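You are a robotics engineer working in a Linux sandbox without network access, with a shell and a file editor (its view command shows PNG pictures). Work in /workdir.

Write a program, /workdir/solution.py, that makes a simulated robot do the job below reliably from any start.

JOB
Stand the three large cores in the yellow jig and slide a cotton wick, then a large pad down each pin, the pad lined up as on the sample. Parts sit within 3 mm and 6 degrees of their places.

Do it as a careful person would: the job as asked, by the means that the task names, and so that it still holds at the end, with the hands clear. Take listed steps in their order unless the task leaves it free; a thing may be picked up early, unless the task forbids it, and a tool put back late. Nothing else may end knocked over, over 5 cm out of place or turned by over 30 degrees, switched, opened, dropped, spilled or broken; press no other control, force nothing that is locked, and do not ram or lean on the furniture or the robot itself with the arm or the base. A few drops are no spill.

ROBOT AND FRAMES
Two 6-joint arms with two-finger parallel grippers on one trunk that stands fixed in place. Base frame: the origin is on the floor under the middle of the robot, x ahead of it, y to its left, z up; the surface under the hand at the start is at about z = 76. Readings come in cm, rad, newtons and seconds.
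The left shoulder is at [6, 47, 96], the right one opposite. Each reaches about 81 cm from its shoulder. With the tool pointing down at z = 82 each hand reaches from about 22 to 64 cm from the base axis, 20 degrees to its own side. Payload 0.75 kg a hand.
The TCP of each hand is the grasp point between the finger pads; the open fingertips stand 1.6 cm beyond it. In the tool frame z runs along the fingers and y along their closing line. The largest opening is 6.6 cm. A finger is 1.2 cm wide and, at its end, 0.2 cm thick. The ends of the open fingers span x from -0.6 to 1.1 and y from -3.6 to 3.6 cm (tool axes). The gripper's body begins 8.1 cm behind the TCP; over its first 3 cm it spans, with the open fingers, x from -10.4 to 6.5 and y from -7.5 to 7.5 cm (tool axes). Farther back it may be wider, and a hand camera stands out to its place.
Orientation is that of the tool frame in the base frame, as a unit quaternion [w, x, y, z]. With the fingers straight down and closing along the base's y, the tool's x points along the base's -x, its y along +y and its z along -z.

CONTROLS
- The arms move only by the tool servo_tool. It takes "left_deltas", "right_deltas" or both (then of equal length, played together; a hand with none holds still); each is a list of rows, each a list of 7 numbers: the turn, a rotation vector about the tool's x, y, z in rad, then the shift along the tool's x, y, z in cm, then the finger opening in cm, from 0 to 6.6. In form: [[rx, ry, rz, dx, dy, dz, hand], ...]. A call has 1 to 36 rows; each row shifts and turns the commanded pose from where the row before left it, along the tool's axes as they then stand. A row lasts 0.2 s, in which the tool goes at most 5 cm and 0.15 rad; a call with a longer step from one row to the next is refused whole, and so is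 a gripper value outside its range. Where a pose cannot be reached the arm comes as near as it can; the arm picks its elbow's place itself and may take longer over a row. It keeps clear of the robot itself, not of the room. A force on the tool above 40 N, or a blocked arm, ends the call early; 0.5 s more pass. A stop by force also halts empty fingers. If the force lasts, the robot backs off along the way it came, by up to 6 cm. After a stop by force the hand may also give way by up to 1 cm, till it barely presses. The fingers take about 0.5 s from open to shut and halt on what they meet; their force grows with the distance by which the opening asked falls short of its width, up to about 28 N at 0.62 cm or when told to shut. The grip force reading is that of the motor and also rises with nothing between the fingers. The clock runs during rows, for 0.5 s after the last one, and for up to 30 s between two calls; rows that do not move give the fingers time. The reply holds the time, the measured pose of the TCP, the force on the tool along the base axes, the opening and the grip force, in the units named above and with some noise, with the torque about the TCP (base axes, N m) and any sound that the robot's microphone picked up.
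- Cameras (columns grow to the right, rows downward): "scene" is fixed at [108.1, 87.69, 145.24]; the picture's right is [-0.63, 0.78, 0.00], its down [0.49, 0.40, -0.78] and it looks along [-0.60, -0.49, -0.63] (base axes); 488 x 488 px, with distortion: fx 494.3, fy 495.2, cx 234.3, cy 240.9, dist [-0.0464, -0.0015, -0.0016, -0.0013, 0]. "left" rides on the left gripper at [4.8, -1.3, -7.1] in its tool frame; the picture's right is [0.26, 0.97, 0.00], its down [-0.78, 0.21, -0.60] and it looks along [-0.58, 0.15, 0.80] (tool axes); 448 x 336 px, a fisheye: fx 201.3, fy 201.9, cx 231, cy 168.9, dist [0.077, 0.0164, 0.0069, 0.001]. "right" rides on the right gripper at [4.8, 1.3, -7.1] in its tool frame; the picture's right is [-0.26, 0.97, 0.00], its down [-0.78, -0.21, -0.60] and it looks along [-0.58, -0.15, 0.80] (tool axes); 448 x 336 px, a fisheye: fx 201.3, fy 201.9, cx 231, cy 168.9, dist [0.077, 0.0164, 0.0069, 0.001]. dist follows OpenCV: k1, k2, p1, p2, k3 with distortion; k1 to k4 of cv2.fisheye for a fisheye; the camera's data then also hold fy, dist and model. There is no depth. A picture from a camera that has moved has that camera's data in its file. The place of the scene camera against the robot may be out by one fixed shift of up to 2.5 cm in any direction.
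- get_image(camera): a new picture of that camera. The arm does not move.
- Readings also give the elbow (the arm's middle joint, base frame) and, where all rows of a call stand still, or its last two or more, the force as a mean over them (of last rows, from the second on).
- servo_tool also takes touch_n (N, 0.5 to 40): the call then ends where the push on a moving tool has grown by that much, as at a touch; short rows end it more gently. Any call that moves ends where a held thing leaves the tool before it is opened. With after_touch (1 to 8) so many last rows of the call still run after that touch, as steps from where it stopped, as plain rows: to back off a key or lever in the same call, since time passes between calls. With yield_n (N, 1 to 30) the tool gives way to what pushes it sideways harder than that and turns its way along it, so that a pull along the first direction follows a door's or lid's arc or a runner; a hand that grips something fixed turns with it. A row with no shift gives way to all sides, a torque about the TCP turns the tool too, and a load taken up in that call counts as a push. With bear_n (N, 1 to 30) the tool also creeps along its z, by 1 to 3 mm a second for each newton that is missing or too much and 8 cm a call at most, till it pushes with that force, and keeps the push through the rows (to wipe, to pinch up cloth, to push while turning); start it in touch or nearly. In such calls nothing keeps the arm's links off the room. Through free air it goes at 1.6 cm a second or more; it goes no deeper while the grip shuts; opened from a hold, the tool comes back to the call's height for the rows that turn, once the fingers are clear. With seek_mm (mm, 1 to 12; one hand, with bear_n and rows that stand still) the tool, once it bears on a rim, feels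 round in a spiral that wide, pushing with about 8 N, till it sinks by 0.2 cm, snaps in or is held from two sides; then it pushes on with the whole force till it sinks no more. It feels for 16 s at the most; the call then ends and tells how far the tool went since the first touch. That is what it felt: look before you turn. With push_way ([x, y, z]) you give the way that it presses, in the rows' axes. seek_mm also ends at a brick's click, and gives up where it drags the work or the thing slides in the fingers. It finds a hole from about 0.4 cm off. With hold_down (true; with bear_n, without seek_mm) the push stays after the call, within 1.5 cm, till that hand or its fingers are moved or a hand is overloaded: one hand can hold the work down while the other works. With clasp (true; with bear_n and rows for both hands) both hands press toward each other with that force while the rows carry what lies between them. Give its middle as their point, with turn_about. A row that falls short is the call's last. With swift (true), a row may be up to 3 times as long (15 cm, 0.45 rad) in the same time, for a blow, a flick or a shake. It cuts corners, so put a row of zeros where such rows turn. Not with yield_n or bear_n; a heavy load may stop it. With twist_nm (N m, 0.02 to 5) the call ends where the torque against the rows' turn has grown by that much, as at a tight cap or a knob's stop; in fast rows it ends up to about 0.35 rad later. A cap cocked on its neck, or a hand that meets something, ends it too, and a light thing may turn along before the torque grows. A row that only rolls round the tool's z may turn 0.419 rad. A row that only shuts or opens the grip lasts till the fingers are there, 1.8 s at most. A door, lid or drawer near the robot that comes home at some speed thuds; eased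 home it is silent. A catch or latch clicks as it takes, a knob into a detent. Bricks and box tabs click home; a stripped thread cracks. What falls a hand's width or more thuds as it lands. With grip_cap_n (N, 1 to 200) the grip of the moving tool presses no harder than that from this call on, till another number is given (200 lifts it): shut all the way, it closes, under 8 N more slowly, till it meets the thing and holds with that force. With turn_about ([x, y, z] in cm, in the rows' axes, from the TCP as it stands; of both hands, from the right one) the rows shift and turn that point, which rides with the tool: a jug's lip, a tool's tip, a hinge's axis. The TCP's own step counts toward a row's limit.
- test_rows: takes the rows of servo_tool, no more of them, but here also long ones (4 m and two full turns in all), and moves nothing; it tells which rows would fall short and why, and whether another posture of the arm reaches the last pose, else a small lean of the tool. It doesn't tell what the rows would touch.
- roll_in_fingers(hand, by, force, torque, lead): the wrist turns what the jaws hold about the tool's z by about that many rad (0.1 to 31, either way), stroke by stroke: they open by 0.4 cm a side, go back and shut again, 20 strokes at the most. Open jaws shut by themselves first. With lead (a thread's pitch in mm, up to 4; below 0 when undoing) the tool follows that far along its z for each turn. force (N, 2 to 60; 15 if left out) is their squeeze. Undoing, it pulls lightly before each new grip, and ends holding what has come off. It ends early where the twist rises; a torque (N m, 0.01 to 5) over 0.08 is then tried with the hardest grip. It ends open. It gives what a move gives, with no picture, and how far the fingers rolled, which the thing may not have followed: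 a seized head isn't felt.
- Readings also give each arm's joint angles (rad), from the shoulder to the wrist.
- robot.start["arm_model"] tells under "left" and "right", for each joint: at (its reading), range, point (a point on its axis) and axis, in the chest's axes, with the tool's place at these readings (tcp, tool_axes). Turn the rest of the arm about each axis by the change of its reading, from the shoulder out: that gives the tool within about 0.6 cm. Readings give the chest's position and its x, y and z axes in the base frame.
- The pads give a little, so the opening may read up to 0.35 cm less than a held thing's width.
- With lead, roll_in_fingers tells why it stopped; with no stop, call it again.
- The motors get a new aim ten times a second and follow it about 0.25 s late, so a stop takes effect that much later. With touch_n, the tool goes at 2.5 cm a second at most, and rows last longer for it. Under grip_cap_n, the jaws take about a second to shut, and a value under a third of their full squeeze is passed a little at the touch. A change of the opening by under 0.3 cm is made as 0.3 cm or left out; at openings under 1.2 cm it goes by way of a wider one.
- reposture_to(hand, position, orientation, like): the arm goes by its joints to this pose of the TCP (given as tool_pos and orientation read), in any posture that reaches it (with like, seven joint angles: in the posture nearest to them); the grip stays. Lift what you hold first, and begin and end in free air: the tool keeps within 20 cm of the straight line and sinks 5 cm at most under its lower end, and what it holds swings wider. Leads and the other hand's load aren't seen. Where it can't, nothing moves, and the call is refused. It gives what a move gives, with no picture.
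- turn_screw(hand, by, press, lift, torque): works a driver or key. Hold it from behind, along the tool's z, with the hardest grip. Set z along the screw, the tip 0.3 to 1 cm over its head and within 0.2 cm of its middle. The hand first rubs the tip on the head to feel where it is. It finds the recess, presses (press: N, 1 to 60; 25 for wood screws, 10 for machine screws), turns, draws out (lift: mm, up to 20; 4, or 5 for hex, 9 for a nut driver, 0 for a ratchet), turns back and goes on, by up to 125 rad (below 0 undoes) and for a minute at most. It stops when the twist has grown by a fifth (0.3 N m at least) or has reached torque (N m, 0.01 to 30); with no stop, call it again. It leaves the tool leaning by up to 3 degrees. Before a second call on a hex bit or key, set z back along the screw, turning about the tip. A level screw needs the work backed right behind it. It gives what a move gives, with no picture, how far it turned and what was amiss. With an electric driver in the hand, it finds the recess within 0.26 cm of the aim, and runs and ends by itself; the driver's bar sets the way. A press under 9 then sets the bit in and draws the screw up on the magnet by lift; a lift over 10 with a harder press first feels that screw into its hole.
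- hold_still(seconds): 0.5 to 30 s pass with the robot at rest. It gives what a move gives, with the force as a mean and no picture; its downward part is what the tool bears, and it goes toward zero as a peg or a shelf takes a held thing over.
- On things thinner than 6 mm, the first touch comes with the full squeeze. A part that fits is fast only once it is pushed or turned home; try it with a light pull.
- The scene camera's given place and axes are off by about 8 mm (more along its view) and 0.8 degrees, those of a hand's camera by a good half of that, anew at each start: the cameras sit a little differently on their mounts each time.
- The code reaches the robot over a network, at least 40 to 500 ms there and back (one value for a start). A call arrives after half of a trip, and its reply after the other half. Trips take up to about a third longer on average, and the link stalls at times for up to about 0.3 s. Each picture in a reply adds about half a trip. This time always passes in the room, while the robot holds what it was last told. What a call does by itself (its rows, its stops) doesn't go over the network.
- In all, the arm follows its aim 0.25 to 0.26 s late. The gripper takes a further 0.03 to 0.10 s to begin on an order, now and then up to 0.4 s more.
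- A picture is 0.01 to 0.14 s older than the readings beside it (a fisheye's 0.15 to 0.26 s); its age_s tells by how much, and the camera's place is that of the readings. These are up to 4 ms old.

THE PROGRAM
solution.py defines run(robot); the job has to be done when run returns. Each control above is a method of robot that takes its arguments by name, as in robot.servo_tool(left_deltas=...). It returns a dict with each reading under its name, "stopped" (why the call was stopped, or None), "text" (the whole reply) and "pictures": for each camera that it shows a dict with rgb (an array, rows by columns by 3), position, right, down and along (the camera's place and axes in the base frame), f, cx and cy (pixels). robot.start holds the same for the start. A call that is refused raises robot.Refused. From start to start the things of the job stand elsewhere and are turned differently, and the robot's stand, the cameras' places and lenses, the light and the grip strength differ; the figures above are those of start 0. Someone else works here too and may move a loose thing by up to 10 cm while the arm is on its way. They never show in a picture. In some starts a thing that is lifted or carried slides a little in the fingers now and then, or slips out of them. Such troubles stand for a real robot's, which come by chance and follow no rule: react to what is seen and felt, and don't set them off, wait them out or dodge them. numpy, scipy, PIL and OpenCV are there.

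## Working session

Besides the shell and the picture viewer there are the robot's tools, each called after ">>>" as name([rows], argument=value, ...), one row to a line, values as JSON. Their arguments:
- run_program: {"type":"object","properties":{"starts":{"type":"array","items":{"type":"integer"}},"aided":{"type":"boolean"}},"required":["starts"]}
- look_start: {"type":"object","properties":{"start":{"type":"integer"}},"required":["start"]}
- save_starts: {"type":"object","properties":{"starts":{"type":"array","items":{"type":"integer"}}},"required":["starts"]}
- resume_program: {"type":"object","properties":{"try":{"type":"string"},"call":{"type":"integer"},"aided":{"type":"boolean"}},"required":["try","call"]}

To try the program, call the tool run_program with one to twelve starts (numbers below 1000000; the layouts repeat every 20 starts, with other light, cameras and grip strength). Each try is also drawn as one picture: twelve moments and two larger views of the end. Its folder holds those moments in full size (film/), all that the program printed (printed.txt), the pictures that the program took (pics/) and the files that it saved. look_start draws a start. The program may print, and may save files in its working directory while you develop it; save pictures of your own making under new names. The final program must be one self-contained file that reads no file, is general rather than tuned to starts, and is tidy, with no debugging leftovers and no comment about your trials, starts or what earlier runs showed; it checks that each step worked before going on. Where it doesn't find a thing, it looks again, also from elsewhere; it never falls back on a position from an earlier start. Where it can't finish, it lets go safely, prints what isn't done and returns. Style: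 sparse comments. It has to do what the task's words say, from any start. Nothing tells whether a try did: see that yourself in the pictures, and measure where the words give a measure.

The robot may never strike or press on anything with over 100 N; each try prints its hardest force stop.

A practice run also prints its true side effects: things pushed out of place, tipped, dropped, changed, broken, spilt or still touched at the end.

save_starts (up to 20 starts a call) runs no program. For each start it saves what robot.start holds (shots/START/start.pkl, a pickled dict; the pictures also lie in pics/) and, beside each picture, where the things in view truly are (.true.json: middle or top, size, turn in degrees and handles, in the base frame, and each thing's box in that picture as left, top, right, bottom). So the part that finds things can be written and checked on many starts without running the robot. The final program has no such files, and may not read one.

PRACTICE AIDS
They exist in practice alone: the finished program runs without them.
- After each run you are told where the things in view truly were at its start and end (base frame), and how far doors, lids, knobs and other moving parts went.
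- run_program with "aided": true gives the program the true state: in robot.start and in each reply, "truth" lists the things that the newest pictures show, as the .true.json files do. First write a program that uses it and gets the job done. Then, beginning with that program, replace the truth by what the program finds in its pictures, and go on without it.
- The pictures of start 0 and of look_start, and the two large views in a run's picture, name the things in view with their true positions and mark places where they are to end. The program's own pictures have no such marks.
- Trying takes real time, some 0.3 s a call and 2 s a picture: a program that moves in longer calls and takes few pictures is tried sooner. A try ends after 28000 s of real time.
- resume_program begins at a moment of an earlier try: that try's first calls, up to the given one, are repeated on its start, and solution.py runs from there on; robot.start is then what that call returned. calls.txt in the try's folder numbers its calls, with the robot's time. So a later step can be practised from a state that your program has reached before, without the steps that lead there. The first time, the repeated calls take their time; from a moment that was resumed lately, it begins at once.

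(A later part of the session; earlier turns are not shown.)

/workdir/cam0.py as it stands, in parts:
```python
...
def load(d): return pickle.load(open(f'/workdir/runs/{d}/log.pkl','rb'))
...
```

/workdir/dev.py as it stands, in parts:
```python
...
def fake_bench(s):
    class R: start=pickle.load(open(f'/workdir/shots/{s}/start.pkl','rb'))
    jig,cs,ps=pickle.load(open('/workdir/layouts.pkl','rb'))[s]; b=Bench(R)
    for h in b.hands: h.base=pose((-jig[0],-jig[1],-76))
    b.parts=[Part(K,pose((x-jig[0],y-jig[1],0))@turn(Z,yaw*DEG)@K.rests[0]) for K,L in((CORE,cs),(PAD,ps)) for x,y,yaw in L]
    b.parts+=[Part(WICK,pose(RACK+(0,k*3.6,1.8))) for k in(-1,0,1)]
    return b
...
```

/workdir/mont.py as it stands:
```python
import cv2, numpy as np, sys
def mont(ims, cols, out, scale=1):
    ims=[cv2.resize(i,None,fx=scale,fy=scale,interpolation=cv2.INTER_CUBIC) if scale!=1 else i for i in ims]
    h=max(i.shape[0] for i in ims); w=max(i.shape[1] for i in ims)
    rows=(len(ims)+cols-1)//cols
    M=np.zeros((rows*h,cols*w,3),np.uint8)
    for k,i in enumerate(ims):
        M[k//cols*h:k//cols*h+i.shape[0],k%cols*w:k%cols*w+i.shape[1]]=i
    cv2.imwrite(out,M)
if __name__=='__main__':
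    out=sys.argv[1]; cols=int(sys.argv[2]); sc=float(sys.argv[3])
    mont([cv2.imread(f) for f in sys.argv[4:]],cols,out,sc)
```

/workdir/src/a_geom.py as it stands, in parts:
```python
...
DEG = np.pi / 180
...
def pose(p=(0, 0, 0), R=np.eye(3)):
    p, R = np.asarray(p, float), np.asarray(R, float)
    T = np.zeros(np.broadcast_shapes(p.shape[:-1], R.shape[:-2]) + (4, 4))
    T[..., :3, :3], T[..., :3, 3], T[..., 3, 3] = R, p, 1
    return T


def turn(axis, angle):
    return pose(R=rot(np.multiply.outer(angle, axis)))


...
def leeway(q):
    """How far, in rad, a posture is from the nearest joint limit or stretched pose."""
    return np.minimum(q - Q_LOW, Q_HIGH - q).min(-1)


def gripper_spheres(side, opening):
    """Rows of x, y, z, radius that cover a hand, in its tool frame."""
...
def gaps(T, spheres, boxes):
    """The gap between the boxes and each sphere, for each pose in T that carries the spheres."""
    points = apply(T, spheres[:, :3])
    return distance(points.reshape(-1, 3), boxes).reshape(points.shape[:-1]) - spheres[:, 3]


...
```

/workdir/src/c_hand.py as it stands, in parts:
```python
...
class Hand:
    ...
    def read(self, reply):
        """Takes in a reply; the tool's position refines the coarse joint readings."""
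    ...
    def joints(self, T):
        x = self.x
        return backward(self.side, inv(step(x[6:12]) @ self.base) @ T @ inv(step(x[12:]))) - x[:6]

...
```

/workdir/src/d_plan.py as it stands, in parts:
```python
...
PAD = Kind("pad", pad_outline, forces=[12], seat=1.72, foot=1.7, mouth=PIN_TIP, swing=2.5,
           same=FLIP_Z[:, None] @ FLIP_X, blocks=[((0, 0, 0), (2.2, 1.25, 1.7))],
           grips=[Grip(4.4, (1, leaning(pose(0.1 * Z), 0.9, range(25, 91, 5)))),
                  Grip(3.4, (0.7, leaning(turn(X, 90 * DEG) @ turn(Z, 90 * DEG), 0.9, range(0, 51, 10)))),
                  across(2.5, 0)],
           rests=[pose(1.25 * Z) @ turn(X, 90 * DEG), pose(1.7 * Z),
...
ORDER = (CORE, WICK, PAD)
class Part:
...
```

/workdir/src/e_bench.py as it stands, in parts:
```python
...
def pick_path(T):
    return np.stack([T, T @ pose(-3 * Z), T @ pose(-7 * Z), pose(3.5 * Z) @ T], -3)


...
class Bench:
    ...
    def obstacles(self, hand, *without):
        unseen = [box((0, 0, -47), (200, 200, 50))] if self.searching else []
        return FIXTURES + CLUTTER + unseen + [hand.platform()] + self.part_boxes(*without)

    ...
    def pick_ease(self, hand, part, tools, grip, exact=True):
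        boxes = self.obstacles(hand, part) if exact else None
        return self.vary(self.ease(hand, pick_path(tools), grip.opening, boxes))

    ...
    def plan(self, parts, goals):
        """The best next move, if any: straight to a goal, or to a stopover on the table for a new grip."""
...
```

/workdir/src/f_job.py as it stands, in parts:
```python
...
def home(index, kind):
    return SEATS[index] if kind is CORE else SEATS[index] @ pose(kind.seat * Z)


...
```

>>> run_program(starts=[40,41,42,43,44,45,46,47,48,49])

```text
start 40: the program ran to its end; ended at 1688 s after 744 calls; force stops 0; side effects: none; picture: runs/025_start40/film.png
truly, at the start (base frame, cm): large core middle [41.8, 23.8, 77.3], turned 79.0 degrees; cotton wick middle [43.0, -2.9, 77.8], turned -90.0 degrees; large pad middle [36.9, -2.2, 77.2], turned 14.0 degrees; large core middle [44.8, 16.7, 77.3], turned 91.0 degrees; cotton wick middle [43.0, -6.5, 77.8], turned -90.0 degrees; large pad middle [39.3, -18.3, 77.2], turned -23.0 degrees; large core middle [43.4, 8.5, 77.3], turned 95.0 degrees; cotton wick middle [43.0, -10.1, 77.8], turned -90.0 degrees; large pad middle [34.9, 6.8, 77.2], turned 95.0 degrees; batch card middle [66.0, 2.0, 76.1], turned -86.0 degrees
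truly, at the end (base frame, cm): large core middle [53.5, -2.0, 81.2], turned -90.0 degrees; large pad middle [53.5, -8.6, 83.0], turned 91.0 degrees; large core middle [53.5, -8.6, 81.2], turned 90.0 degrees; cotton wick middle [53.6, -2.0, 83.1], turned -35.0 degrees; large pad middle [59.6, 0.2, 77.2], turned 123.0 degrees; large core middle [53.5, 4.6, 81.2], turned 90.0 degrees; large pad middle [53.5, 4.6, 83.0], turned -91.0 degrees; vaporiser core middle [67.5, 45.9, 77.2], turned 78.0 degrees; vaporiser core middle [66.3, 55.1, 77.2], turned 97.0 degrees; vaporiser core middle [65.7, 41.3, 77.2], turned -86.0 degrees; vaporiser core middle [65.5, 50.3, 77.2], turned 82.0 degrees
truly, parts that move: bench scale tare button slides from 0 (shut) to 2 (open) mm: -0 at the start, -0 to -0 on the way, -0 at the end
Setback: the right arm stopped in row 5 (right hand): the held thing left the tool; the commanded pose is now the measured one.
Setback: the pad has left the fingers.
Setback: a pad lies where no way was found to take it.
Setback: a pad lies where no way was found to take it.
Setback: a pad lies where no way was found to take it.
Setback: a pad lies where no way was found to take it.
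Setback: a pad lies where no way was found to take it.
Setback: a pad lies where no way was found to take it.
Setback: a pad lies where no way was found to take it.
Setback: a pad lies where no way was found to take it.
The job is not finished.
Pocket 2 from the right lacks its pad.

start 41: the program ran to its end; ended at 834 s after 349 calls; force stops 0; side effects: none; picture: runs/025_start41/film.png
truly, at the start (base frame, cm): large core middle [48.2, 27.3, 77.3], turned 113.0 degrees; cotton wick middle [38.0, -2.9, 77.8], turned -90.0 degrees; large pad middle [37.3, 2.4, 77.2], turned 16.0 degrees; large core middle [36.1, 15.8, 77.3], turned 93.0 degrees; cotton wick middle [38.0, -6.5, 77.8], turned -90.0 degrees; large pad middle [59.4, -19.2, 77.2], turned 100.0 degrees; large core middle [36.3, 8.3, 77.3], turned 89.0 degrees; cotton wick middle [38.0, -10.1, 77.8], turned -90.0 degrees; large pad middle [41.3, -24.0, 77.2], turned 1.0 degrees; bench scale tare button middle [57.4, 16.5, 77.9], slid to -0.0 (shut 0.0, open 0.2); batch card middle [61.0, 2.0, 76.1], turned -86.0 degrees; bench scale middle [66.0, 22.0, 76.9], turned -90.0 degrees; ink pad middle [73.5, -10.0, 76.8], turned -90.0 degrees
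truly, at the end (base frame, cm): large core middle [48.5, 4.6, 81.2], turned 90.0 degrees; cotton wick middle [48.5, 4.6, 83.1], turned 0.0 degrees; large pad middle [48.4, 4.6, 83.0], turned -90.0 degrees; large core middle [48.5, -2.1, 81.2], turned 90.0 degrees; cotton wick middle [48.5, -2.0, 83.1], turned 1.0 degrees; large pad middle [48.5, -8.6, 83.0], turned -89.0 degrees; large core middle [48.5, -8.6, 81.2], turned 90.0 degrees; large pad middle [48.5, -2.0, 83.0], turned 90.0 degrees; vaporiser core middle [62.5, 45.9, 77.2], turned 78.0 degrees; vaporiser core middle [61.3, 55.1, 77.2], turned 97.0 degrees; vaporiser core middle [60.8, 41.3, 77.2], turned -86.0 degrees; vaporiser core middle [60.6, 50.3, 77.2], turned 82.0 degrees; bench scale tare button middle [57.4, 16.5, 77.9], slid to -0.0 (shut 0.0, open 0.2); core tray middle [68.5, 48.5, 78.1], turned -90.0 degrees
truly, parts that move: bench scale tare button slides from 0 (shut) to 2 (open) mm: -0 at the start, -0 to -0 on the way, -0 at the end
Done: each of the three cores stands in the jig with its wick and its pad.

start 42: the program ran to its end; ended at 745 s after 348 calls; force stops 0; side effects: none; picture: runs/025_start42/film.png
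truly, at the start (base frame, cm): large core middle [35.4, 17.0, 77.3], turned 73.0 degrees; cotton wick middle [33.0, -12.9, 77.8], turned -90.0 degrees; large pad middle [31.9, -7.9, 77.2], turned -154.0 degrees; large core middle [31.6, 7.3, 77.3], turned 86.0 degrees; cotton wick middle [33.0, -16.5, 77.8], turned -90.0 degrees; large pad middle [51.1, -28.0, 77.2], turned -40.0 degrees; large core middle [34.2, -1.2, 77.3], turned 99.0 degrees; cotton wick middle [33.0, -20.1, 77.8], turned -90.0 degrees; large pad middle [27.1, -28.9, 77.2], turned 51.0 degrees; bench scale tare button middle [52.4, 6.5, 77.9], slid to -0.0 (shut 0.0, open 0.2); batch card middle [56.0, -8.0, 76.1], turned -86.0 degrees; bench scale middle [61.0, 12.0, 76.9], turned -90.0 degrees; rubber stamp middle [68.0, -8.0, 79.9], turned -90.0 degrees; ink pad middle [68.5, -20.0, 76.8], turned -90.0 degrees; sponge middle [68.0, -34.0, 77.6]; vaporiser core middle [57.5, 35.9, 77.2], turned 78.0 degrees
truly, at the end (base frame, cm): large core middle [43.5, -5.4, 81.2], turned 90.0 degrees; cotton wick middle [43.5, -5.4, 83.1], turned 0.0 degrees; large pad middle [43.5, -12.0, 83.0], turned -89.0 degrees; large core middle [43.5, -12.0, 81.2], turned 90.0 degrees; cotton wick middle [43.5, -12.0, 83.1], turned 1.0 degrees; large pad middle [43.4, -5.4, 83.0], turned 92.0 degrees; large core middle [43.5, -18.6, 81.2], turned 90.0 degrees; cotton wick middle [43.5, -18.6, 83.1], turned 54.0 degrees; large pad middle [43.5, -18.6, 83.0], turned 93.0 degrees; vaporiser core middle [56.3, 45.1, 77.2], turned 97.0 degrees; vaporiser core middle [57.5, 35.9, 77.2], turned 78.0 degrees; vaporiser core middle [55.6, 40.3, 77.2], turned 82.0 degrees; vaporiser core middle [55.8, 31.3, 77.2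], turned -86.0 degrees; core tray middle [63.5, 38.5, 78.1], turned -90.0 degrees; finished core middle [65.9, 44.1, 77.3], turned 104.0 degrees; finished core middle [66.7, 38.2, 77.3], turned 81.0 degrees
truly, parts that move: bench scale tare button slides from 0 (shut) to 2 (open) mm: -0 at the start, -0 to -0 on the way, -0 at the end
Done: each of the three cores stands in the jig with its wick and its pad.

start 43: the program ran to its end; ended at 847 s after 411 calls; force stops 0; side effects: none; picture: runs/025_start43/film.png
truly, at the start (base frame, cm): large core middle [43.1, 29.3, 77.3], turned 83.0 degrees; cotton wick middle [38.0, -2.9, 77.8], turned -90.0 degrees; large pad middle [42.9, -19.4, 77.2], turned 56.0 degrees; large core middle [38.2, 18.5, 77.3], turned 79.0 degrees; cotton wick middle [38.0, -6.5, 77.8], turned -90.0 degrees; large pad middle [46.2, -26.2, 77.2], turned 76.0 degrees; large core middle [40.1, 9.0, 77.3], turned 80.0 degrees; cotton wick middle [38.0, -10.1, 77.8], turned -90.0 degrees; large pad middle [37.0, -27.9, 77.2], turned -14.0 degrees; bench scale tare button middle [57.4, 16.5, 77.9], slid to -0.0 (shut 0.0, open 0.2); batch card middle [61.0, 2.0, 76.1], turned -86.0 degrees
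truly, at the end (base frame, cm): large core middle [48.5, 4.6, 81.2], turned 90.0 degrees; cotton wick middle [48.5, 4.6, 83.1], turned -1.0 degrees; large pad middle [48.5, -2.1, 83.0], turned -90.0 degrees; large core middle [48.5, -2.0, 81.2], turned 90.0 degrees; cotton wick middle [48.5, -2.1, 83.1], turned 11.0 degrees; large pad middle [48.5, -8.6, 83.0], turned 92.0 degrees; large core middle [48.5, -8.6, 81.2], turned 90.0 degrees; cotton wick middle [48.5, -8.6, 83.1], turned -20.0 degrees; large pad middle [48.5, 4.6, 83.0], turned 89.0 degrees; vaporiser core middle [62.5, 45.9, 77.2], turned 78.0 degrees; vaporiser core middle [61.3, 55.1, 77.2], turned 97.0 degrees; vaporiser core middle [60.7, 41.3, 77.2], turned -86.0 degrees; vaporiser core middle [60.5, 50.3, 77.2], turned 82.0 degrees; bench scale tare button middle [57.4, 16.5, 77.9], slid to -0.0 (shut 0.0, open 0.2); core tray middle [68.5, 48.5, 78.1], turned -90.0 degrees
truly, parts that move: bench scale tare button slides from 0 (shut) to 2 (open) mm: -0 at the start, -0 to -0 on the way, -0 at the end
Setback: a pad does not sit right yet.
Done: each of the three cores stands in the jig with its wick and its pad.

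start 44: the program ran to its end; ended at 824 s after 389 calls; force stops 0; side effects: none; picture: runs/025_start44/film.png
truly, at the start (base frame, cm): large core middle [35.2, 22.2, 77.3], turned 91.0 degrees; cotton wick middle [38.0, -2.9, 77.8], turned -90.0 degrees; large pad middle [55.6, -19.3, 77.2], turned -63.0 degrees; large core middle [39.3, 15.3, 77.3], turned 83.0 degrees; cotton wick middle [38.0, -6.5, 77.8], turned -90.0 degrees; large pad middle [37.4, -23.6, 77.2], turned 97.0 degrees; large core middle [39.0, 3.3, 77.3], turned 79.0 degrees; cotton wick middle [38.0, -10.1, 77.8], turned -90.0 degrees; large pad middle [45.8, -14.8, 77.3], turned 79.0 degrees; bench scale tare button middle [57.4, 16.5, 77.9], slid to -0.0 (shut 0.0, open 0.2); batch card middle [61.0, 2.0, 76.1], turned -86.0 degrees; bench scale middle [66.0, 22.0, 76.9], turned -90.0 degrees
truly, at the end (base frame, cm): large core middle [48.5, 4.5, 81.2], turned 90.0 degrees; cotton wick middle [48.5, 4.5, 83.1], turned -3.0 degrees; large pad middle [48.6, -1.9, 83.0], turned 89.0 degrees; large core middle [48.5, -2.0, 81.2], turned 90.0 degrees; cotton wick middle [48.6, -1.9, 83.1], turned -6.0 degrees; large pad middle [48.5, -8.7, 83.0], turned 90.0 degrees; large core middle [48.5, -8.7, 81.2], turned 90.0 degrees; cotton wick middle [48.5, -8.7, 83.1], turned 1.0 degrees; large pad middle [48.5, 4.6, 83.0], turned -93.0 degrees; vaporiser core middle [62.5, 45.9, 77.2], turned 78.0 degrees; vaporiser core middle [61.3, 55.1, 77.2], turned 97.0 degrees; vaporiser core middle [60.8, 41.3, 77.2], turned -86.0 degrees; vaporiser core middle [60.6, 50.3, 77.2], turned 82.0 degrees; bench scale tare button middle [57.4, 16.5, 77.9], slid to -0.0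 (shut 0.0, open 0.2); core tray middle [68.5, 48.5, 78.1], turned -90.0 degrees
truly, parts that move: bench scale tare button slides from 0 (shut) to 2 (open) mm: -0 at the start, -0 to -0 on the way, -0 at the end
Setback: a pad does not sit right yet.
Done: each of the three cores stands in the jig with its wick and its pad.

start 45: the program ran to its end; ended at 768 s after 369 calls; force stops 0; side effects: none; picture: runs/025_start45/film.png
truly, at the start (base frame, cm): large core middle [36.6, 39.4, 77.3], turned 116.0 degrees; cotton wick middle [33.0, 7.1, 77.8], turned -90.0 degrees; large pad middle [27.6, -7.7, 77.2], turned 76.0 degrees; large core middle [31.0, 26.1, 77.3], turned 80.0 degrees; cotton wick middle [33.0, 3.5, 77.8], turned -90.0 degrees; large pad middle [27.5, -17.2, 77.2], turned 121.0 degrees; large core middle [34.1, 17.8, 77.3], turned 76.0 degrees; cotton wick middle [33.0, -0.1, 77.8], turned -90.0 degrees; large pad middle [38.2, -13.5, 77.2], turned 177.0 degrees; bench scale tare button middle [52.4, 26.5, 77.9], slid to -0.0 (shut 0.0, open 0.2); bench scale middle [61.0, 32.0, 76.9], turned -90.0 degrees; vaporiser core middle [55.8, 51.3, 77.2], turned -86.0 degrees; batch card middle [56.0, 12.0, 76.1], turned -86.0 degrees; vaporiser core middle [57.5, 55.9, 77.2], turned 78.0 degrees; vaporiser core middle [55.6, 60.3, 77.2], turned 82.0 degrees; ink pad middle [68.5, 0.0, 76.8], turned -90.0 degrees
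truly, at the end (base frame, cm): large core middle [43.5, 14.6, 81.2], turned 90.0 degrees; large pad middle [43.6, 14.6, 83.0], turned 91.0 degrees; large core middle [43.5, 1.4, 81.2], turned 90.0 degrees; cotton wick middle [43.5, 8.0, 83.1], turned 178.0 degrees; large pad middle [43.5, 8.0, 83.0], turned 89.0 degrees; large core middle [43.5, 8.0, 81.2], turned 90.0 degrees; large pad middle [43.5, 1.4, 83.0], turned -89.0 degrees; bench scale tare button middle [52.4, 26.5, 77.9], slid to -0.0 (shut 0.0, open 0.2); vaporiser core middle [55.8, 51.3, 77.2], turned -86.0 degrees; vaporiser core middle [57.5, 55.9, 77.2], turned 78.0 degrees; bench scale middle [61.0, 32.0, 76.9], turned -90.0 degrees; vaporiser core middle [55.6, 60.3, 77.2], turned 82.0 degrees; vaporiser core middle [56.3, 65.1, 77.2], turned 97.0 degrees; core tray middle [63.5, 58.5, 78.1], turned -90.0 degrees; finished core middle [66.7, 58.2, 77.3], turned 81.0 degrees
truly, parts that move: bench scale tare button slides from 0 (shut) to 2 (open) mm: -0 at the start, -0 to -0 on the way, -0 at the end
Done: each of the three cores stands in the jig with its wick and its pad.

start 46: the program ran to its end; ended at 730 s after 321 calls; force stops 1, the hardest at 40 N; side effects: none; picture: runs/025_start46/film.png
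truly, at the start (base frame, cm): large core middle [38.6, 26.3, 77.3], turned 87.0 degrees; cotton wick middle [33.0, -2.9, 77.8], turned -90.0 degrees; large pad middle [35.7, -22.3, 77.2], turned 74.0 degrees; large core middle [30.9, 18.3, 77.3], turned 76.0 degrees; cotton wick middle [33.0, -6.5, 77.8], turned -90.0 degrees; large pad middle [27.4, -1.0, 77.2], turned 69.0 degrees; large core middle [32.6, 6.8, 77.3], turned 84.0 degrees; cotton wick middle [33.0, -10.1, 77.8], turned -90.0 degrees; large pad middle [58.3, -21.8, 77.2], turned -92.0 degrees; bench scale tare button middle [52.4, 16.5, 77.9], slid to -0.0 (shut 0.0, open 0.2); batch card middle [56.0, 2.0, 76.1], turned -86.0 degrees; ink pad middle [68.5, -10.0, 76.8], turned -90.0 degrees; sponge middle [68.0, -24.0, 77.6]; bench scale middle [61.0, 22.0, 76.9], turned -90.0 degrees; rubber stamp middle [68.0, 2.0, 79.9], turned -90.0 degrees
truly, at the end (base frame, cm): large core middle [43.5, -2.1, 81.2], turned 90.0 degrees; cotton wick middle [43.5, 4.5, 83.1], turned 1.0 degrees; large pad middle [43.6, -8.6, 83.0], turned 88.0 degrees; large core middle [43.5, -8.6, 81.2], turned 90.0 degrees; cotton wick middle [43.5, -2.1, 83.1], turned -89.0 degrees; large pad middle [43.5, 4.5, 83.0], turned 91.0 degrees; large core middle [43.5, 4.5, 81.2], turned 90.0 degrees; large pad middle [43.5, -2.1, 83.0], turned 90.0 degrees; vaporiser core middle [57.5, 45.9, 77.2], turned 78.0 degrees; vaporiser core middle [55.8, 41.3, 77.2], turned -86.0 degrees; vaporiser core middle [56.3, 55.1, 77.2], turned 97.0 degrees; vaporiser core middle [55.6, 50.3, 77.2], turned 82.0 degrees; core tray middle [63.5, 48.5, 78.1], turned -90.0 degrees; bench scale tare button middle [52.4, 16.5, 77.9],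 slid to -0.0 (shut 0.0, open 0.2); finished core middle [66.7, 48.2, 77.3], turned 81.0 degrees; finished core middle [65.9, 54.1, 77.3], turned 104.0 degrees
truly, parts that move: bench scale tare button slides from 0 (shut) to 2 (open) mm: -0 at the start, -0 to -0 on the way, -0 at the end
Done: each of the three cores stands in the jig with its wick and its pad.

start 47: the program ran to its end; ended at 886 s after 398 calls; force stops 1, the hardest at 40 N; side effects: none; picture: runs/025_start47/film.png
truly, at the start (base frame, cm): large core middle [36.6, 19.1, 77.3], turned 116.0 degrees; cotton wick middle [38.0, -7.9, 77.8], turned -90.0 degrees; large pad middle [31.8, -6.4, 77.2], turned -147.0 degrees; large core middle [34.8, 9.9, 77.3], turned 79.0 degrees; cotton wick middle [38.0, -11.5, 77.8], turned -90.0 degrees; large pad middle [41.6, -21.2, 77.2], turned 33.0 degrees; large core middle [38.6, 0.5, 77.3], turned 95.0 degrees; cotton wick middle [38.0, -15.1, 77.8], turned -90.0 degrees; large pad middle [50.0, -20.9, 77.2], turned 2.0 degrees; bench scale tare button middle [57.4, 11.5, 77.9], slid to -0.0 (shut 0.0, open 0.2); batch card middle [61.0, -3.0, 76.1], turned -86.0 degrees; bench scale middle [66.0, 17.0, 76.9], turned -90.0 degrees
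truly, at the end (base frame, cm): large core middle [48.5, -0.4, 81.2], turned 90.0 degrees; cotton wick middle [48.4, -0.4, 83.1], turned -163.0 degrees; large pad middle [48.5, -7.0, 83.0], turned -88.0 degrees; large core middle [48.5, -7.0, 81.2], turned 90.0 degrees; cotton wick middle [48.5, -7.0, 83.1], turned 2.0 degrees; large pad middle [48.4, -0.4, 83.0], turned 89.0 degrees; large core middle [48.5, -13.6, 81.2], turned 90.0 degrees; cotton wick middle [48.5, -13.5, 83.1], turned 20.0 degrees; large pad middle [48.5, -13.5, 83.0], turned 93.0 degrees; vaporiser core middle [61.3, 50.1, 77.2], turned 97.0 degrees; vaporiser core middle [62.5, 40.9, 77.2], turned 78.0 degrees; vaporiser core middle [60.6, 45.3, 77.2], turned 82.0 degrees; vaporiser core middle [60.8, 36.3, 77.2], turned -86.0 degrees; core tray middle [68.5, 43.5, 78.1], turned -90.0 degrees
truly, parts that move: bench scale tare button slides from 0 (shut) to 2 (open) mm: -0 at the start, -0 to -0 on the way, -0 at the end
Setback: the fingers did not shut squarely on a wick.
Setback: a wick is not where it was.
Setback: a pad has shifted on its pin.
Done: each of the three cores stands in the jig with its wick and its pad.

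start 48: the program ran to its end; ended at 791 s after 361 calls; force stops 0; side effects: none; picture: runs/025_start48/film.png
truly, at the start (base frame, cm): large core middle [40.7, 27.7, 77.3], turned 116.0 degrees; cotton wick middle [33.0, -2.9, 77.8], turned -90.0 degrees; large pad middle [51.2, -27.7, 77.2], turned 1.0 degrees; large core middle [32.8, 16.4, 77.3], turned 69.0 degrees; cotton wick middle [33.0, -6.5, 77.8], turned -90.0 degrees; large pad middle [36.0, -23.7, 77.2], turned 19.0 degrees; large core middle [29.5, 5.4, 77.3], turned 89.0 degrees; cotton wick middle [33.0, -10.1, 77.8], turned -90.0 degrees; large pad middle [49.1, -20.2, 77.2], turned -156.0 degrees; bench scale tare button middle [52.4, 16.5, 77.9], slid to -0.0 (shut 0.0, open 0.2); batch card middle [56.0, 2.0, 76.1], turned -86.0 degrees; sponge middle [68.0, -24.0, 77.6]
truly, at the end (base frame, cm): large core middle [43.5, 4.6, 81.2], turned 90.0 degrees; cotton wick middle [43.4, 4.6, 83.1], turned 160.0 degrees; large pad middle [43.5, -1.9, 83.0], turned 90.0 degrees; large core middle [43.5, -2.0, 81.2], turned 90.0 degrees; large pad middle [43.5, -8.6, 83.0], turned 92.0 degrees; large core middle [43.5, -8.7, 81.2], turned 90.0 degrees; large pad middle [43.4, 4.6, 83.0], turned -92.0 degrees; vaporiser core middle [57.5, 45.9, 77.2], turned 78.0 degrees; vaporiser core middle [55.8, 41.3, 77.2], turned -86.0 degrees; vaporiser core middle [56.3, 55.1, 77.2], turned 97.0 degrees; vaporiser core middle [55.6, 50.3, 77.2], turned 82.0 degrees; core tray middle [63.5, 48.5, 78.1], turned -90.0 degrees; finished core middle [66.7, 48.2, 77.3], turned 81.0 degrees; bench scale tare button middle [52.4, 16.5, 77.9], slid to -0.0 (shut 0.0, open 0.2);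 finished core middle [65.9, 54.1, 77.3], turned 104.0 degrees; bench scale middle [61.0, 22.0, 76.9], turned -90.0 degrees
truly, parts that move: bench scale tare button slides from 0 (shut) to 2 (open) mm: -0 at the start, -0 to -0 on the way, -0 at the end
Done: each of the three cores stands in the jig with its wick and its pad.

start 49: the program ran to its end; ended at 982 s after 414 calls; force stops 0; side effects: none; picture: runs/025_start49/film.png
truly, at the start (base frame, cm): large core middle [48.4, 31.6, 77.3], turned 126.0 degrees; cotton wick middle [38.0, 2.1, 77.8], turned -90.0 degrees; large pad middle [37.3, -20.3, 77.2], turned 35.0 degrees; large core middle [40.9, 22.1, 77.3], turned 85.0 degrees; cotton wick middle [38.0, -1.5, 77.8], turned -90.0 degrees; large pad middle [40.6, -13.2, 77.2], turned -39.0 degrees; large core middle [37.6, 7.1, 77.3], turned 99.0 degrees; cotton wick middle [38.0, -5.1, 77.8], turned -90.0 degrees; large pad middle [49.9, -13.7, 77.2], turned -91.0 degrees; bench scale tare button middle [57.4, 21.5, 77.9], slid to -0.0 (shut 0.0, open 0.2); batch card middle [61.0, 7.0, 76.1], turned -86.0 degrees; bench scale middle [66.0, 27.0, 76.9], turned -90.0 degrees; rubber stamp middle [73.0, 7.0, 79.9], turned -90.0 degrees; sponge middle [73.0, -19.0, 77.6]; vaporiser core middle [60.7, 46.3, 77.2], turned -86.0 degrees; ink pad middle [73.5, -5.0, 76.8], turned -90.0 degrees
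truly, at the end (base frame, cm): large core middle [48.5, 9.6, 81.2], turned 90.0 degrees; large pad middle [48.5, -3.6, 83.0], turned 90.0 degrees; large core middle [48.5, 3.0, 81.2], turned 90.0 degrees; cotton wick middle [48.5, 9.6, 83.1], turned -29.0 degrees; large pad middle [48.5, 9.6, 83.0], turned -92.0 degrees; large core middle [48.5, -3.6, 81.2], turned 90.0 degrees; large pad middle [48.5, 3.0, 83.0], turned 91.0 degrees; vaporiser core middle [62.5, 50.9, 77.2], turned 78.0 degrees; vaporiser core middle [60.7, 46.3, 77.2], turned -86.0 degrees; vaporiser core middle [61.3, 60.1, 77.2], turned 97.0 degrees; vaporiser core middle [60.5, 55.3, 77.2], turned 82.0 degrees; bench scale tare button middle [57.4, 21.5, 77.9], slid to -0.0 (shut 0.0, open 0.2)
truly, parts that move: bench scale tare button slides from 0 (shut) to 2 (open) mm: -0 at the start, -0 to -0 on the way, -0 at the end
Done: each of the three cores stands in the jig with its wick and its pad.
```

```bash
cd /workdir && ls runs/025_start40 && cmp solution.py final_v1.py && head -5 runs/025_start40/calls.txt | cut -c1-250 && grep -n -i -E 'stop|force|thud' runs/025_start4[067]/calls.txt | cut -c1-260 | head -30
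```

```text
calls.txt
film
film.png
pics
printed.txt
solution.py
1 3.9 s servo_tool
2 6.9 s servo_tool
3 6.9 s get_image
4 10.7 s servo_tool
5 10.8 s get_image
```

View /workdir/runs/025_start40/film.png

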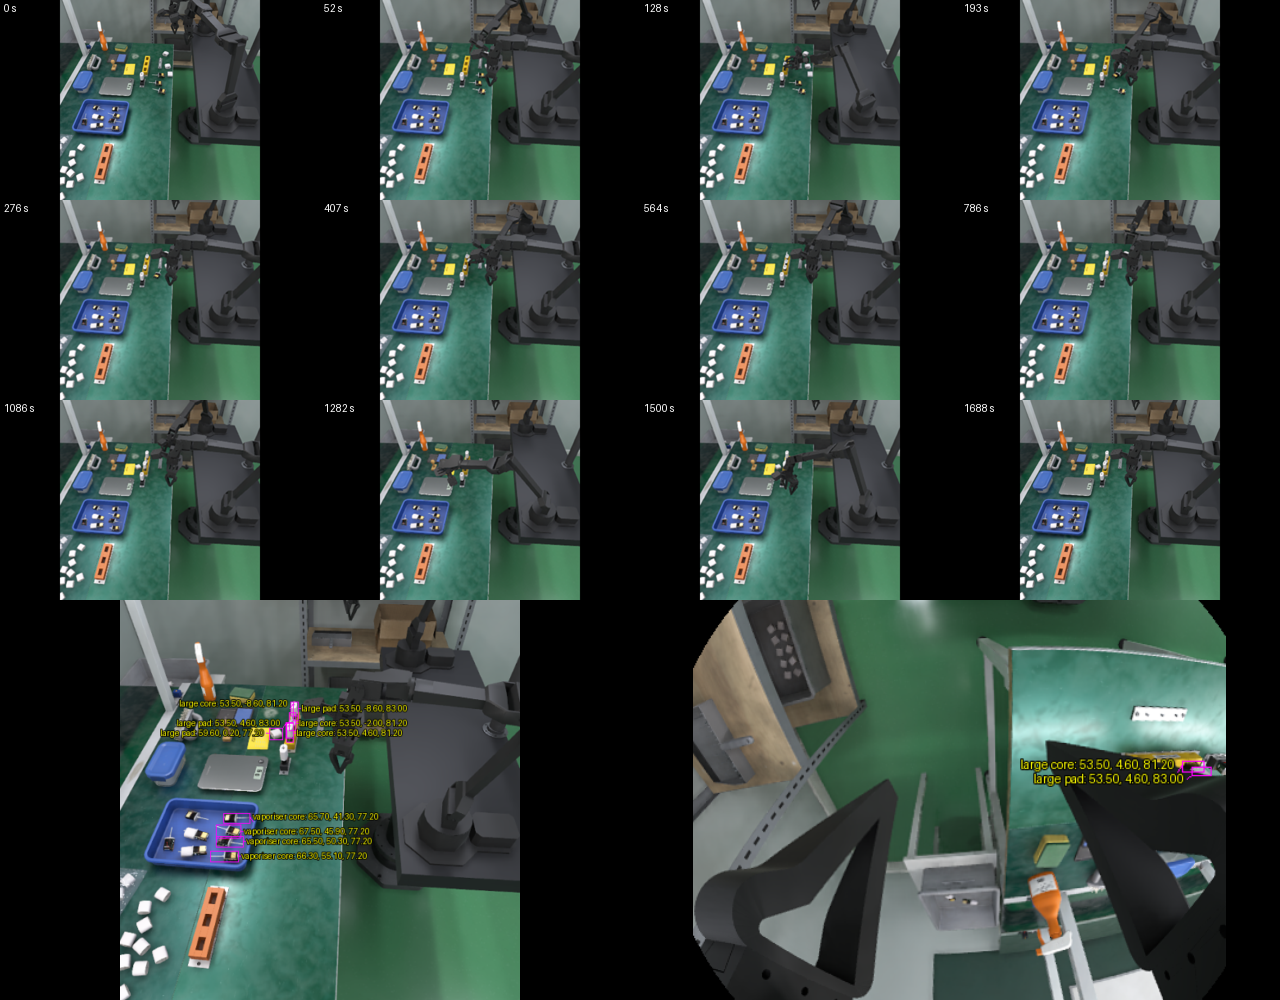

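```bash
cd /workdir && cat tplan.py; cat dev.py; cat resume.sh; cat ed.py; ls runs/025_start40/pics | wc -l; grep -c . runs/025_start40/calls.txt; sed -n 330,345p runs/025_start40/calls.txt
```

```text
exec(open('dev.py').read())
for s in map(int,sys.argv[1:]):
    b=fake_bench(s); out=[]; t0=time.time()
    for kind in(CORE,WICK,PAD):
        goals=[pose((0,y,5.25+(0 if kind is CORE else kind.seat)))@turn(Z,90*DEG) for y in POCKETS]
        for it in range(8):
            parts=[p for p in b.parts if p.kind is kind and not p.placed]
            if not goals: break
            try: h,p,grip,hold,g,S=b.plan(parts,goals)
            except Trouble as e: out.append('FAIL'); break
            e=b.pick_ease(h,p,(p.T@hold)[None],grip)[0]
            if S is None:
                e2=b.place_ease(h,p,goals[g]@kind.same@hold,grip,kind.stroke).max()
                p.T=goals.pop(g); p.placed=True; out.append('%s%s%.1f/%.1f'%(h.name[0].upper(),describe(hold),e,e2))
            else: p.T=S; out.append('(%s%s%s%.1f %d,%d)'%(h.name[0],'*'*kind.grips.index(grip),describe(hold),e,S[0,3],S[1,3]))
        out.append('|')
    print(s,*out,'%.0fs'%(time.time()-t0),flush=True)
import pickle,glob,time,sys,os
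for f in sorted(glob.glob('/workdir/src/[a-y]_*.py')): exec(compile(open(f).read(),f,'exec'))
from mont import mont
np.set_printoptions(precision=3,suppress=True,linewidth=170)
def draw(view,items,sc=2,crop=None):
    im=cv2.resize(np.ascontiguousarray(view.rgb[...,::-1]).astype(np.uint8),None,fx=sc,fy=sc,interpolation=cv2.INTER_CUBIC)
    m=cv2.resize(view.free.astype(np.uint8),None,fx=sc,fy=sc,interpolation=cv2.INTER_NEAREST)
    cv2.drawContours(im,cv2.findContours(m,cv2.RETR_LIST,cv2.CHAIN_APPROX_NONE)[0],-1,(120,60,0),1)
    allp=[]
    for outline,T in items:
        E=outline((inv(T)@view.T)[:3,3]); f,n,w=view.snap(E,T,2); uv=view.project(apply(T,E[:,:3])); allp.append(uv)
        for p,ok in zip(uv,(w>0)&(np.abs(((f-uv)*n).sum(1))<.9)):
            if np.abs(p).max()<2000: cv2.circle(im,tuple(int(v) for v in np.round(((p+.5)*sc-.5)*8)),8,(0,0,255) if ok else (255,0,255),-1,cv2.LINE_AA,3)
    if crop:
        c=((allp[0].max(0)+allp[0].min(0))/2*sc).astype(int); im=cv2.getRectSubPix(im,(crop,crop),(float(c[0]),float(c[1])))
    return im
def truth_pose(t,O):
    x=rot([0,0,t.get('yaw',0)*DEG])[:,0]; z=np.cross(x,Z)*np.sin(t.get('tilt',0)*DEG)+Z*np.cos(t.get('tilt',0)*DEG)
    return pose(np.array(t['centre'])-O,np.stack([x,np.cross(z,x),z],1))
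class Fake:
    def get_image(s,camera): return s.e['reply']
def zoom(view,P,half,size=330,gamma=.75):
    a=unit(P-view.T[:3,3]); r=unit(np.cross(a,Z+1e-3)); d=np.cross(a,r); s=np.linspace(-half,half,size)
    uv=view.project(P+s[None,:,None]*r+s[:,None,None]*d).astype(np.float32)
    im=np.clip(cv2.remap(view.rgb,uv[...,0],uv[...,1],cv2.INTER_CUBIC),0,255)[...,::-1]
    im=np.ascontiguousarray((255*(im/255)**gamma).astype(np.uint8))
    def to(Q):
        v=Q-view.T[:3,3]; v=v/(v@a)[...,None]*norm(P-view.T[:3,3]); return (np.stack([v@r,v@d],-1)+half)/(2*half)*(size-1)
    return im,to
def zdraw(view,outline,T,half,size=330):
    im,to=zoom(view,T[:3,3],half,size); E=outline((inv(T)@view.T)[:3,3]); f,n,w=view.snap(E,T,2); P=apply(T,E[:,:3]); uv=view.project(P)
    for p,ok,s in zip(to(P),(w>0)&(np.abs(((f-uv)*n).sum(1))<.9),view.sees(P)):
        cv2.circle(im,tuple(int(v) for v in np.round(p*8)),10,(255,100,0) if not s else (0,0,255) if ok else (255,0,255),-1,cv2.LINE_AA,3)
    return im
def load_vs():
    out=[]
    for run,p,T,free,th in pickle.load(open('/workdir/vs.pkl','rb')):
        v=View(p,T); v.free=free; v.run=run; v.th=th; out.append(v)
    return out
def load_run(run):
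    run=sorted(glob.glob('/workdir/runs/*/log.pkl'))[-1] if run=='last' else f'/workdir/runs/{run}/log.pkl'
    return pickle.load(open(run,'rb'))
def view_of(e):
    v=View(e['pic'],e['T']); v.q,v.width,v.whole,v.tool,v.truth,v.n=e['q'],e['width'],v.free,e['tool'],e['truth'],e['n']
    for s in(-1,1): v.hide(apply(e['tool'],finger_hull(s,v.width)))
    return v
def fit_dims(groups,outline,keys,rounds=3):
    Ts=[T for vs,T in groups]
    for it in range(rounds):
        H=np.diag([1/.3**2 if k[-1]!='n' else 1/.5**2 for k in keys]); g=np.zeros(len(keys)); sup=[]
        for i,(vs,T0) in enumerate(groups):
            f=Fit([(v,outline) for v in vs],T0,spread([.2]*3,[.04]*3),(4,3,2,2),start=Ts[i]); T=Ts[i]=f.T; sup.append(f.support); R=[]
            for v in vs:
                eye=(inv(T)@v.T)[:3,3]; E=outline(eye); fd,n,w=v.snap(E,T,2); w=w*v.sees(apply(T,E[:,:3]))
                res=lambda E,d:((v.project(apply(T@step(d),E[:,:3]))-fd)*n).sum(-1)
                r,J=linearise(lambda d:res(E,d),np.zeros(6)); D=[]
                for k in keys:
                    DIM[k]+=1e-5; E2=outline(eye); DIM[k]-=1e-5
                    D.append(np.clip((res(E2,np.zeros(6))-r)/1e-5,-60,60) if len(E2)==len(E) else 0*r)
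                R.append(np.column_stack([J,*D,r])*(w/np.sqrt(1+(r/.5)**2))[:,None])
            R=np.vstack(R); M=R.T@R; M[:6,:6]+=inv(spread([.06]*3,[.02]*3)); pr=inv(spread([.06]*3,[.02]*3))@unstep(inv(T0)@T); M[:6,-1]+=pr; M[-1,:6]+=pr
            S=M[6:,6:]-M[6:,:6]@inv(M[:6,:6])@M[:6,6:]; H+=S[:-1,:-1]; g+=S[:-1,-1]
        d=-np.linalg.solve(H,g)
        for k,x in zip(keys,d): DIM[k]+=x
        print({k:round(float(DIM[k]),3) for k in keys},np.round(sup,2))
    print('off',np.array([unstep(inv(T0)@T) for (vs,T0),T in zip(groups,Ts)]).round(2))
    return Ts
def fake_bench(s):
    class R: start=pickle.load(open(f'/workdir/shots/{s}/start.pkl','rb'))
    jig,cs,ps=pickle.load(open('/workdir/layouts.pkl','rb'))[s]; b=Bench(R)
    for h in b.hands: h.base=pose((-jig[0],-jig[1],-76))
    b.parts=[Part(K,pose((x-jig[0],y-jig[1],0))@turn(Z,yaw*DEG)@K.rests[0]) for K,L in((CORE,cs),(PAD,ps)) for x,y,yaw in L]
    b.parts+=[Part(WICK,pose(RACK+(0,k*3.6,1.8))) for k in(-1,0,1)]
    return b
def describe(hold):
    return '%d%s'%(round(np.degrees(np.arccos(abs(hold[2,2]))) if 0 else np.degrees(np.arccos(-hold[2,2]))),'t' if hold[2,0]>0 else 'd')
def load_states(run):
    run=sorted(glob.glob('/workdir/runs/*/states.pkl'))[-1] if run=='last' else f'/workdir/runs/{run}/states.pkl'
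    return pickle.load(open(run,'rb'))
def fake_job(state):
    class R: start=pickle.load(open('/workdir/shots/0/start.pkl','rb'))
    job=Job(R); kinds={k.name:k for k in(CORE,WICK,PAD)}
    for h,s in zip(job.hands,state['hands']):
        s=dict(s); h.drive.__dict__.update(s.pop('drive')); h.__dict__.update(s)
    for name,T,placed,i in state['parts']:
        p=Part(kinds[name],T); p.placed=placed; job.parts.append(p)
        if i is not None: job.stacks[i].append(p); job.stacks[i].sort(key=lambda p: ORDER.index(p.kind))
    return job
def survey_views(run):
    L=[e for e in load_run(run) if e['k']=='pic']; S=load_states(run); job=fake_job(S[min(S)]); vs=[]
    for e in L[:12]:
        v=view_of(e); job.hands[e['hand']=='right'].mask_fingers(v); vs.append(v)
    return job,vs,S[min(S)]['origin']
def note(**k): pass
def checkpoint(j): pass
def delta(A,B):
    d=unstep(inv(A)@B); return np.r_[(A[:3,:3]@d[:3]).round(2),(A[:3,:3]@d[3:]/DEG).round(1)]
def against(*a): return None
#!/bin/bash
# resume.sh RUN CALL [moves] [extra.py]
cd /workdir
python3 - "$@" <<'P'
import sys,pickle,base64
S=pickle.load(open(f'runs/{sys.argv[1]}/states.pkl','rb')); c=int(sys.argv[2])
open('res.py','w').write(f"\nimport pickle,base64\nRESUME=pickle.loads(base64.b64decode({base64.b64encode(pickle.dumps(S[c]))!r}))\nRESUME_CALL={c}\nSTOP_AFTER={sys.argv[3] if len(sys.argv)>3 else 99}\n"+(open(sys.argv[4]).read() if len(sys.argv)>4 else ''))
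P
./build.sh res.py
def sub(f,a,b):
    f='/workdir/src/'+f+'.py'*(not f.endswith('.py')); s=open(f).read(); assert s.count(a)==1,(f,a,s.count(a)); open(f,'w').write(s.replace(a,b))
def cut(f,a,b,new):
    f='/workdir/src/'+f+'.py'*(not f.endswith('.py')); s=open(f).read(); i=s.index(a); j=s.index(b,i) if b else len(s); open(f,'w').write(s[:i]+new+s[j:])
582
744
330 695.2 s servo_tool
331 695.2 s get_image
332 698.5 s servo_tool
333 698.5 s get_image
334 700.5 s servo_tool
335 703.2 s servo_tool
336 703.3 s get_image
337 711.8 s servo_tool
338 711.9 s get_image
339 714.1 s servo_tool
340 714.2 s get_image
341 716.7 s servo_tool
342 718.1 s servo_tool
343 719.5 s servo_tool
344 720.9 s servo_tool
345 721.0 s get_image
```

```bash
cd /workdir && export OMP_NUM_THREADS=1 && cat > t16.py <<'E'
exec(open('dev.py').read())
def stacked(s,T,lack=1):
    b=fake_bench(s); b.parts=[]
    for i in range(3):
        for K in ORDER:
            if K is PAD and i==lack: continue
            p=Part(K,home(i,K)); p.placed=True; b.parts.append(p)
    p=Part(PAD,T); b.parts.append(p); return b,p
if __name__=='__main__':
    T=pose((6.1,2.2,0))@turn(Z,123*DEG)@PAD.rests[0]
    b,p=stacked(0,T)
    print('plan',b.plan([p],[home(1,PAD)]))
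    for h in b.hands:
        for g in PAD.grips:
            holds=(PAD.same[:,None]@g.holds).reshape(-1,4,4)
            e0=b.pick_ease(h,p,p.T@holds,g,False); e1=b.pick_ease(h,p,p.T@holds,g,True)
            print(h.name,g.width,(e0>0).sum(),(e1>0).sum())
            for k in np.flatnonzero(e0>0):
                tool=p.T@holds[k]; sp=gripper_spheres(h.side,g.opening)
                names=['table','jig','foot','sample','sfoot','rack','peg','peg','peg','scale','tray','back','plat']+[q.kind.name for q in b.parts[:-1] for _ in q.kind.blocks]
                gs=[gaps(pick_path(tool),sp,[bx]).min() for bx in b.obstacles(h,p)]
                print('   z',tool[:3,2].round(2),'ease %.2f'%e0[k],names[int(np.argmin(gs))],'%.2f'%min(gs))
    # reach of a top-down tool
    for h in b.hands:
        for x in (0,3,6,9,12):
            best=[]
            for lean in (0,15,30,45):
                tools=np.array([pose((x,2,1.5))@turn(Z,a*DEG)@turn(Y,np.pi-lean*DEG)@turn(Z,r*DEG) for a in range(0,360,15) for r in range(0,360,30)])
                best.append((leeway(h.joints(tools))>0).mean().round(2))
            print(h.name,x,best)
E
python3 t16.py; python3 -c "
import pickle
L=pickle.load(open('/workdir/layouts.pkl','rb'))
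for s in (L if isinstance(L,dict) else range(len(L))): print(s,L[s][0],[(round(x-L[s][0][0]),round(y-L[s][0][1])) for x,y,_ in L[s][2]])"
```

```text
plan None
left 4.4 0 0
left 3.4 4 0
   z [ 0.35 -0.54 -0.77] ease 0.02 pad -1.55
   z [ 0.35 -0.54 -0.77] ease 0.07 pad -1.70
   z [ 0.42 -0.64 -0.64] ease 0.23 pad -1.82
   z [ 0.42 -0.64 -0.64] ease 0.24 pad -1.80
left 2.5 0 0
right 4.4 4 0
   z [ 0.59  0.39 -0.71] ease 0.20 pad -1.89
   z [ 0.59  0.39 -0.71] ease 0.20 pad -1.56
   z [ 0.54  0.35 -0.77] ease 0.12 pad -1.16
   z [ 0.54  0.35 -0.77] ease 0.07 core -1.15
right 3.4 0 0
right 2.5 0 0
left 0 [np.float64(0.0), np.float64(0.0), np.float64(0.2), np.float64(0.24)]
left 3 [np.float64(0.0), np.float64(0.0), np.float64(0.04), np.float64(0.2)]
left 6 [np.float64(0.0), np.float64(0.0), np.float64(0.0), np.float64(0.12)]
left 9 [np.float64(0.0), np.float64(0.0), np.float64(0.0), np.float64(0.0)]
left 12 [np.float64(0.0), np.float64(0.0), np.float64(0.0), np.float64(0.0)]
right 0 [np.float64(0.0), np.float64(0.0), np.float64(0.2), np.float64(0.24)]
right 3 [np.float64(0.0), np.float64(0.0), np.float64(0.04), np.float64(0.2)]
right 6 [np.float64(0.0), np.float64(0.0), np.float64(0.0), np.float64(0.12)]
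right 9 [np.float64(0.0), np.float64(0.0), np.float64(0.0), np.float64(0.0)]
right 12 [np.float64(0.0), np.float64(0.0), np.float64(0.0), np.float64(0.0)]
0 [53.5 -2. ] [(-17, 0), (-14, -16), (-19, 9)]
1 [48.5 -2. ] [(-11, 4), (11, -17), (-7, -22)]
2 [ 43.5 -12. ] [(-12, 4), (8, -16), (-16, -17)]
3 [48.5 -2. ] [(-6, -17), (-2, -24), (-12, -26)]
4 [48.5 -2. ] [(7, -17), (-11, -22), (-3, -13)]
5 [43.5  8. ] [(-16, -16), (-16, -25), (-5, -22)]
6 [43.5 -2. ] [(-8, -20), (-16, 1), (15, -20)]
7 [48.5 -7. ] [(-17, 1), (-7, -14), (2, -14)]
8 [43.5 -2. ] [(8, -26), (-8, -22), (6, -18)]
9 [48.5  3. ] [(-11, -23), (-8, -16), (1, -17)]
10 [48.5 -2. ] [(-9, -16), (10, -13), (-5, -1)]
11 [48.5  3. ] [(-6, -14), (-5, -21), (-16, -5)]
12 [43.5 -2. ] [(-16, -17), (-5, -22), (7, -20)]
13 [43.5  3. ] [(7, -15), (-11, -24), (-16, 2)]
14 [48.5  3. ] [(-10, -22), (-16, -16), (-1, -20)]
15 [53.5  8. ] [(-16, -12), (7, -16), (2, -20)]
16 [43.5 -2. ] [(-14, -18), (9, -18), (-5, -8)]
17 [53.5  3. ] [(-15, -17), (-12, -28), (-8, -21)]
18 [43.5 -2. ] [(8, -13), (-4, -3), (-6, -18)]
19 [53.5  3. ] [(-7, 0), (-6, -21), (-16, -21)]
```

```bash
cd /workdir && ls runs/025_start40/pics | sed -n '170,290p' | grep png | tr '\n' ' '; cat mont.py; awk '$4=="get_image"{n++; printf "%d:%s(%s) ", n,$1,$2}' runs/025_start40/calls.txt | cut -c1-2400
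```

```text
290_right.png 293_right.png 297_right.png 301_right.png 303_right.png 305_right.png 309_right.png 316_right.png 318_right.png 320_right.png 324_right.png 329_right.png 332_right.png 334_right.png 338_right.png 340_right.png 348_right.png 350_right.png 352_right.png 356_right.png 363_right.png 365_right.png 368_left.png 370_left.png 372_left.png 376_left.png 378_left.png 380_left.png 385_left.png 387_left.png 395_left.png 399_right.png 401_right.png 406_right.png 415_right.png 417_right.png 420_right.png 422_right.png 425_right.png 430_right.png 434_right.png 435_right.png 439_right.png 441_right.png 444_right.png 446_right.png 448_right.png 451_left.png 453_left.png 455_left.png 457_left.png 460_left.png 463_right.png 465_right.png 467_right.png 469_right.png 472_right.png 475_right.png 478_left.png 480_left.png 482_left.png import cv2, numpy as np, sys
def mont(ims, cols, out, scale=1):
    ims=[cv2.resize(i,None,fx=scale,fy=scale,interpolation=cv2.INTER_CUBIC) if scale!=1 else i for i in ims]
    h=max(i.shape[0] for i in ims); w=max(i.shape[1] for i in ims)
    rows=(len(ims)+cols-1)//cols
    M=np.zeros((rows*h,cols*w,3),np.uint8)
    for k,i in enumerate(ims):
        M[k//cols*h:k//cols*h+i.shape[0],k%cols*w:k%cols*w+i.shape[1]]=i
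    cv2.imwrite(out,M)
if __name__=='__main__':
    out=sys.argv[1]; cols=int(sys.argv[2]); sc=float(sys.argv[3])
    mont([cv2.imread(f) for f in sys.argv[4:]],cols,out,sc)
1:3(6.9) 2:5(10.8) 3:7(14.6) 4:9(18.1) 5:11(23.0) 6:13(27.5) 7:17(42.7) 8:19(47.6) 9:21(52.1) 10:23(55.3) 11:25(61.6) 12:27(64.9) 13:30(102.6) 14:32(105.5) 15:35(109.8) 16:38(114.3) 17:40(121.1) 18:42(124.0) 19:47(131.3) 20:52(140.0) 21:54(147.7) 22:56(150.3) 23:62(158.8) 24:66(169.3) 25:71(177.1) 26:74(188.2) 27:76(190.6) 28:79(194.9) 29:82(199.2) 30:84(206.3) 31:86(209.2) 32:90(214.6) 33:95(223.1) 34:98(239.5) 35:100(242.0) 36:104(247.7) 37:109(262.5) 38:114(270.4) 39:117(282.1) 40:119(284.7) 41:122(289.3) 42:125(293.5) 43:132(311.6) 44:134(314.2) 45:136(317.0) 46:138(319.9) 47:140(345.5) 48:142(348.4) 49:144(351.6) 50:148(363.1) 51:153(370.8) 52:156(382.5) 53:158(385.1) 54:163(392.7) 55:166(397.1) 56:168(404.1) 57:170(407.2) 58:174(412.8) 59:178(421.1) 60:180(424.0) 61:183(428.2) 62:187(435.9) 63:189(439.4) 64:193(445.0) 65:198(454.0) 66:200(460.0) 67:202(462.4) 68:204(465.4) 69:208(471.8) 70:210(478.4) 71:212(481.4) 72:220(492.8) 73:227(505.7) 74:230(516.3) 75:232(519.0) 76:235(523.4) 77:239(529.5) 78:241(533.8) 79:243(536.7) 80:246(541.0) 81:252(551.5) 82:255(561.8) 83:257(564.2) 84:261(570.0) 85:265(575.9) 86:267(580.8) 87:269(583.6) 88:273(589.3) 89:279(600.4) 90:281(607.0) 91:283(609.5) 92:287(615.4) 93:292(622.9) 94:294(629.8) 95:296(632.2) 96:300(637.7) 97:302(640.5) 98:310(653.6) 99:312(660.2) 100:314(662.6) 101:317(667.0) 102:324(677.3) 103:326(681.1) 104:329(692.8) 105:331(695.2) 106:333(698.5) 107:336(703.3) 108:338(711.9) 109:340(714.2) 110:345(721.0) 111:347(723.7) 112:355(737.2) 113:358(749.9) 114:360(752.3) 115:365(759.4) 116:374(775.3) 117:376(779.7) 118:378(785.9) 119:380(788.4) 120:383(792.8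) 121:388(799.4) 122:392(809.4) 123:393(810.1) 124:397(817.1) 125:399(825.5) 126:401(831.1) 127:403(839.1) 128:405(844.3) 129:408(855.5) 130:410(867.5) 131:412(870.4) 132:414(873.7) 133:416(876.6) 134:419(884.7) 135:421(888.1) 136:423(891.4) 137:425(894.2) 138:428(919.1) 139:430(924.1) 140:433(938.6) 141:435(944.3) 142:437(962.4) 143:439(967.3) 144:442(981.9) 145:444(987.0) 146:446(1003.3) 147:448(1006.4) 148:450(1009.4) 149:452(1012.3) 150:455(1023.0) 151:457(1025.6) 152:459(1029.5) 153:461(1032.4) 154:464(1057.3) 155:466(1065.8) 156:468(1070.5) 157:470(1080.3) 158:472(1083.3) 159:474(1086.2) 160:476(1089.7) 161:478(1092.5) 162:480(1095.3) 163:482(1099.5) 164:484(1102.1) 165:487(1111.1) 166:489(1113.9) 167:491(1116.5) 168:493(1119.8) 169:495(1122.7) 
```

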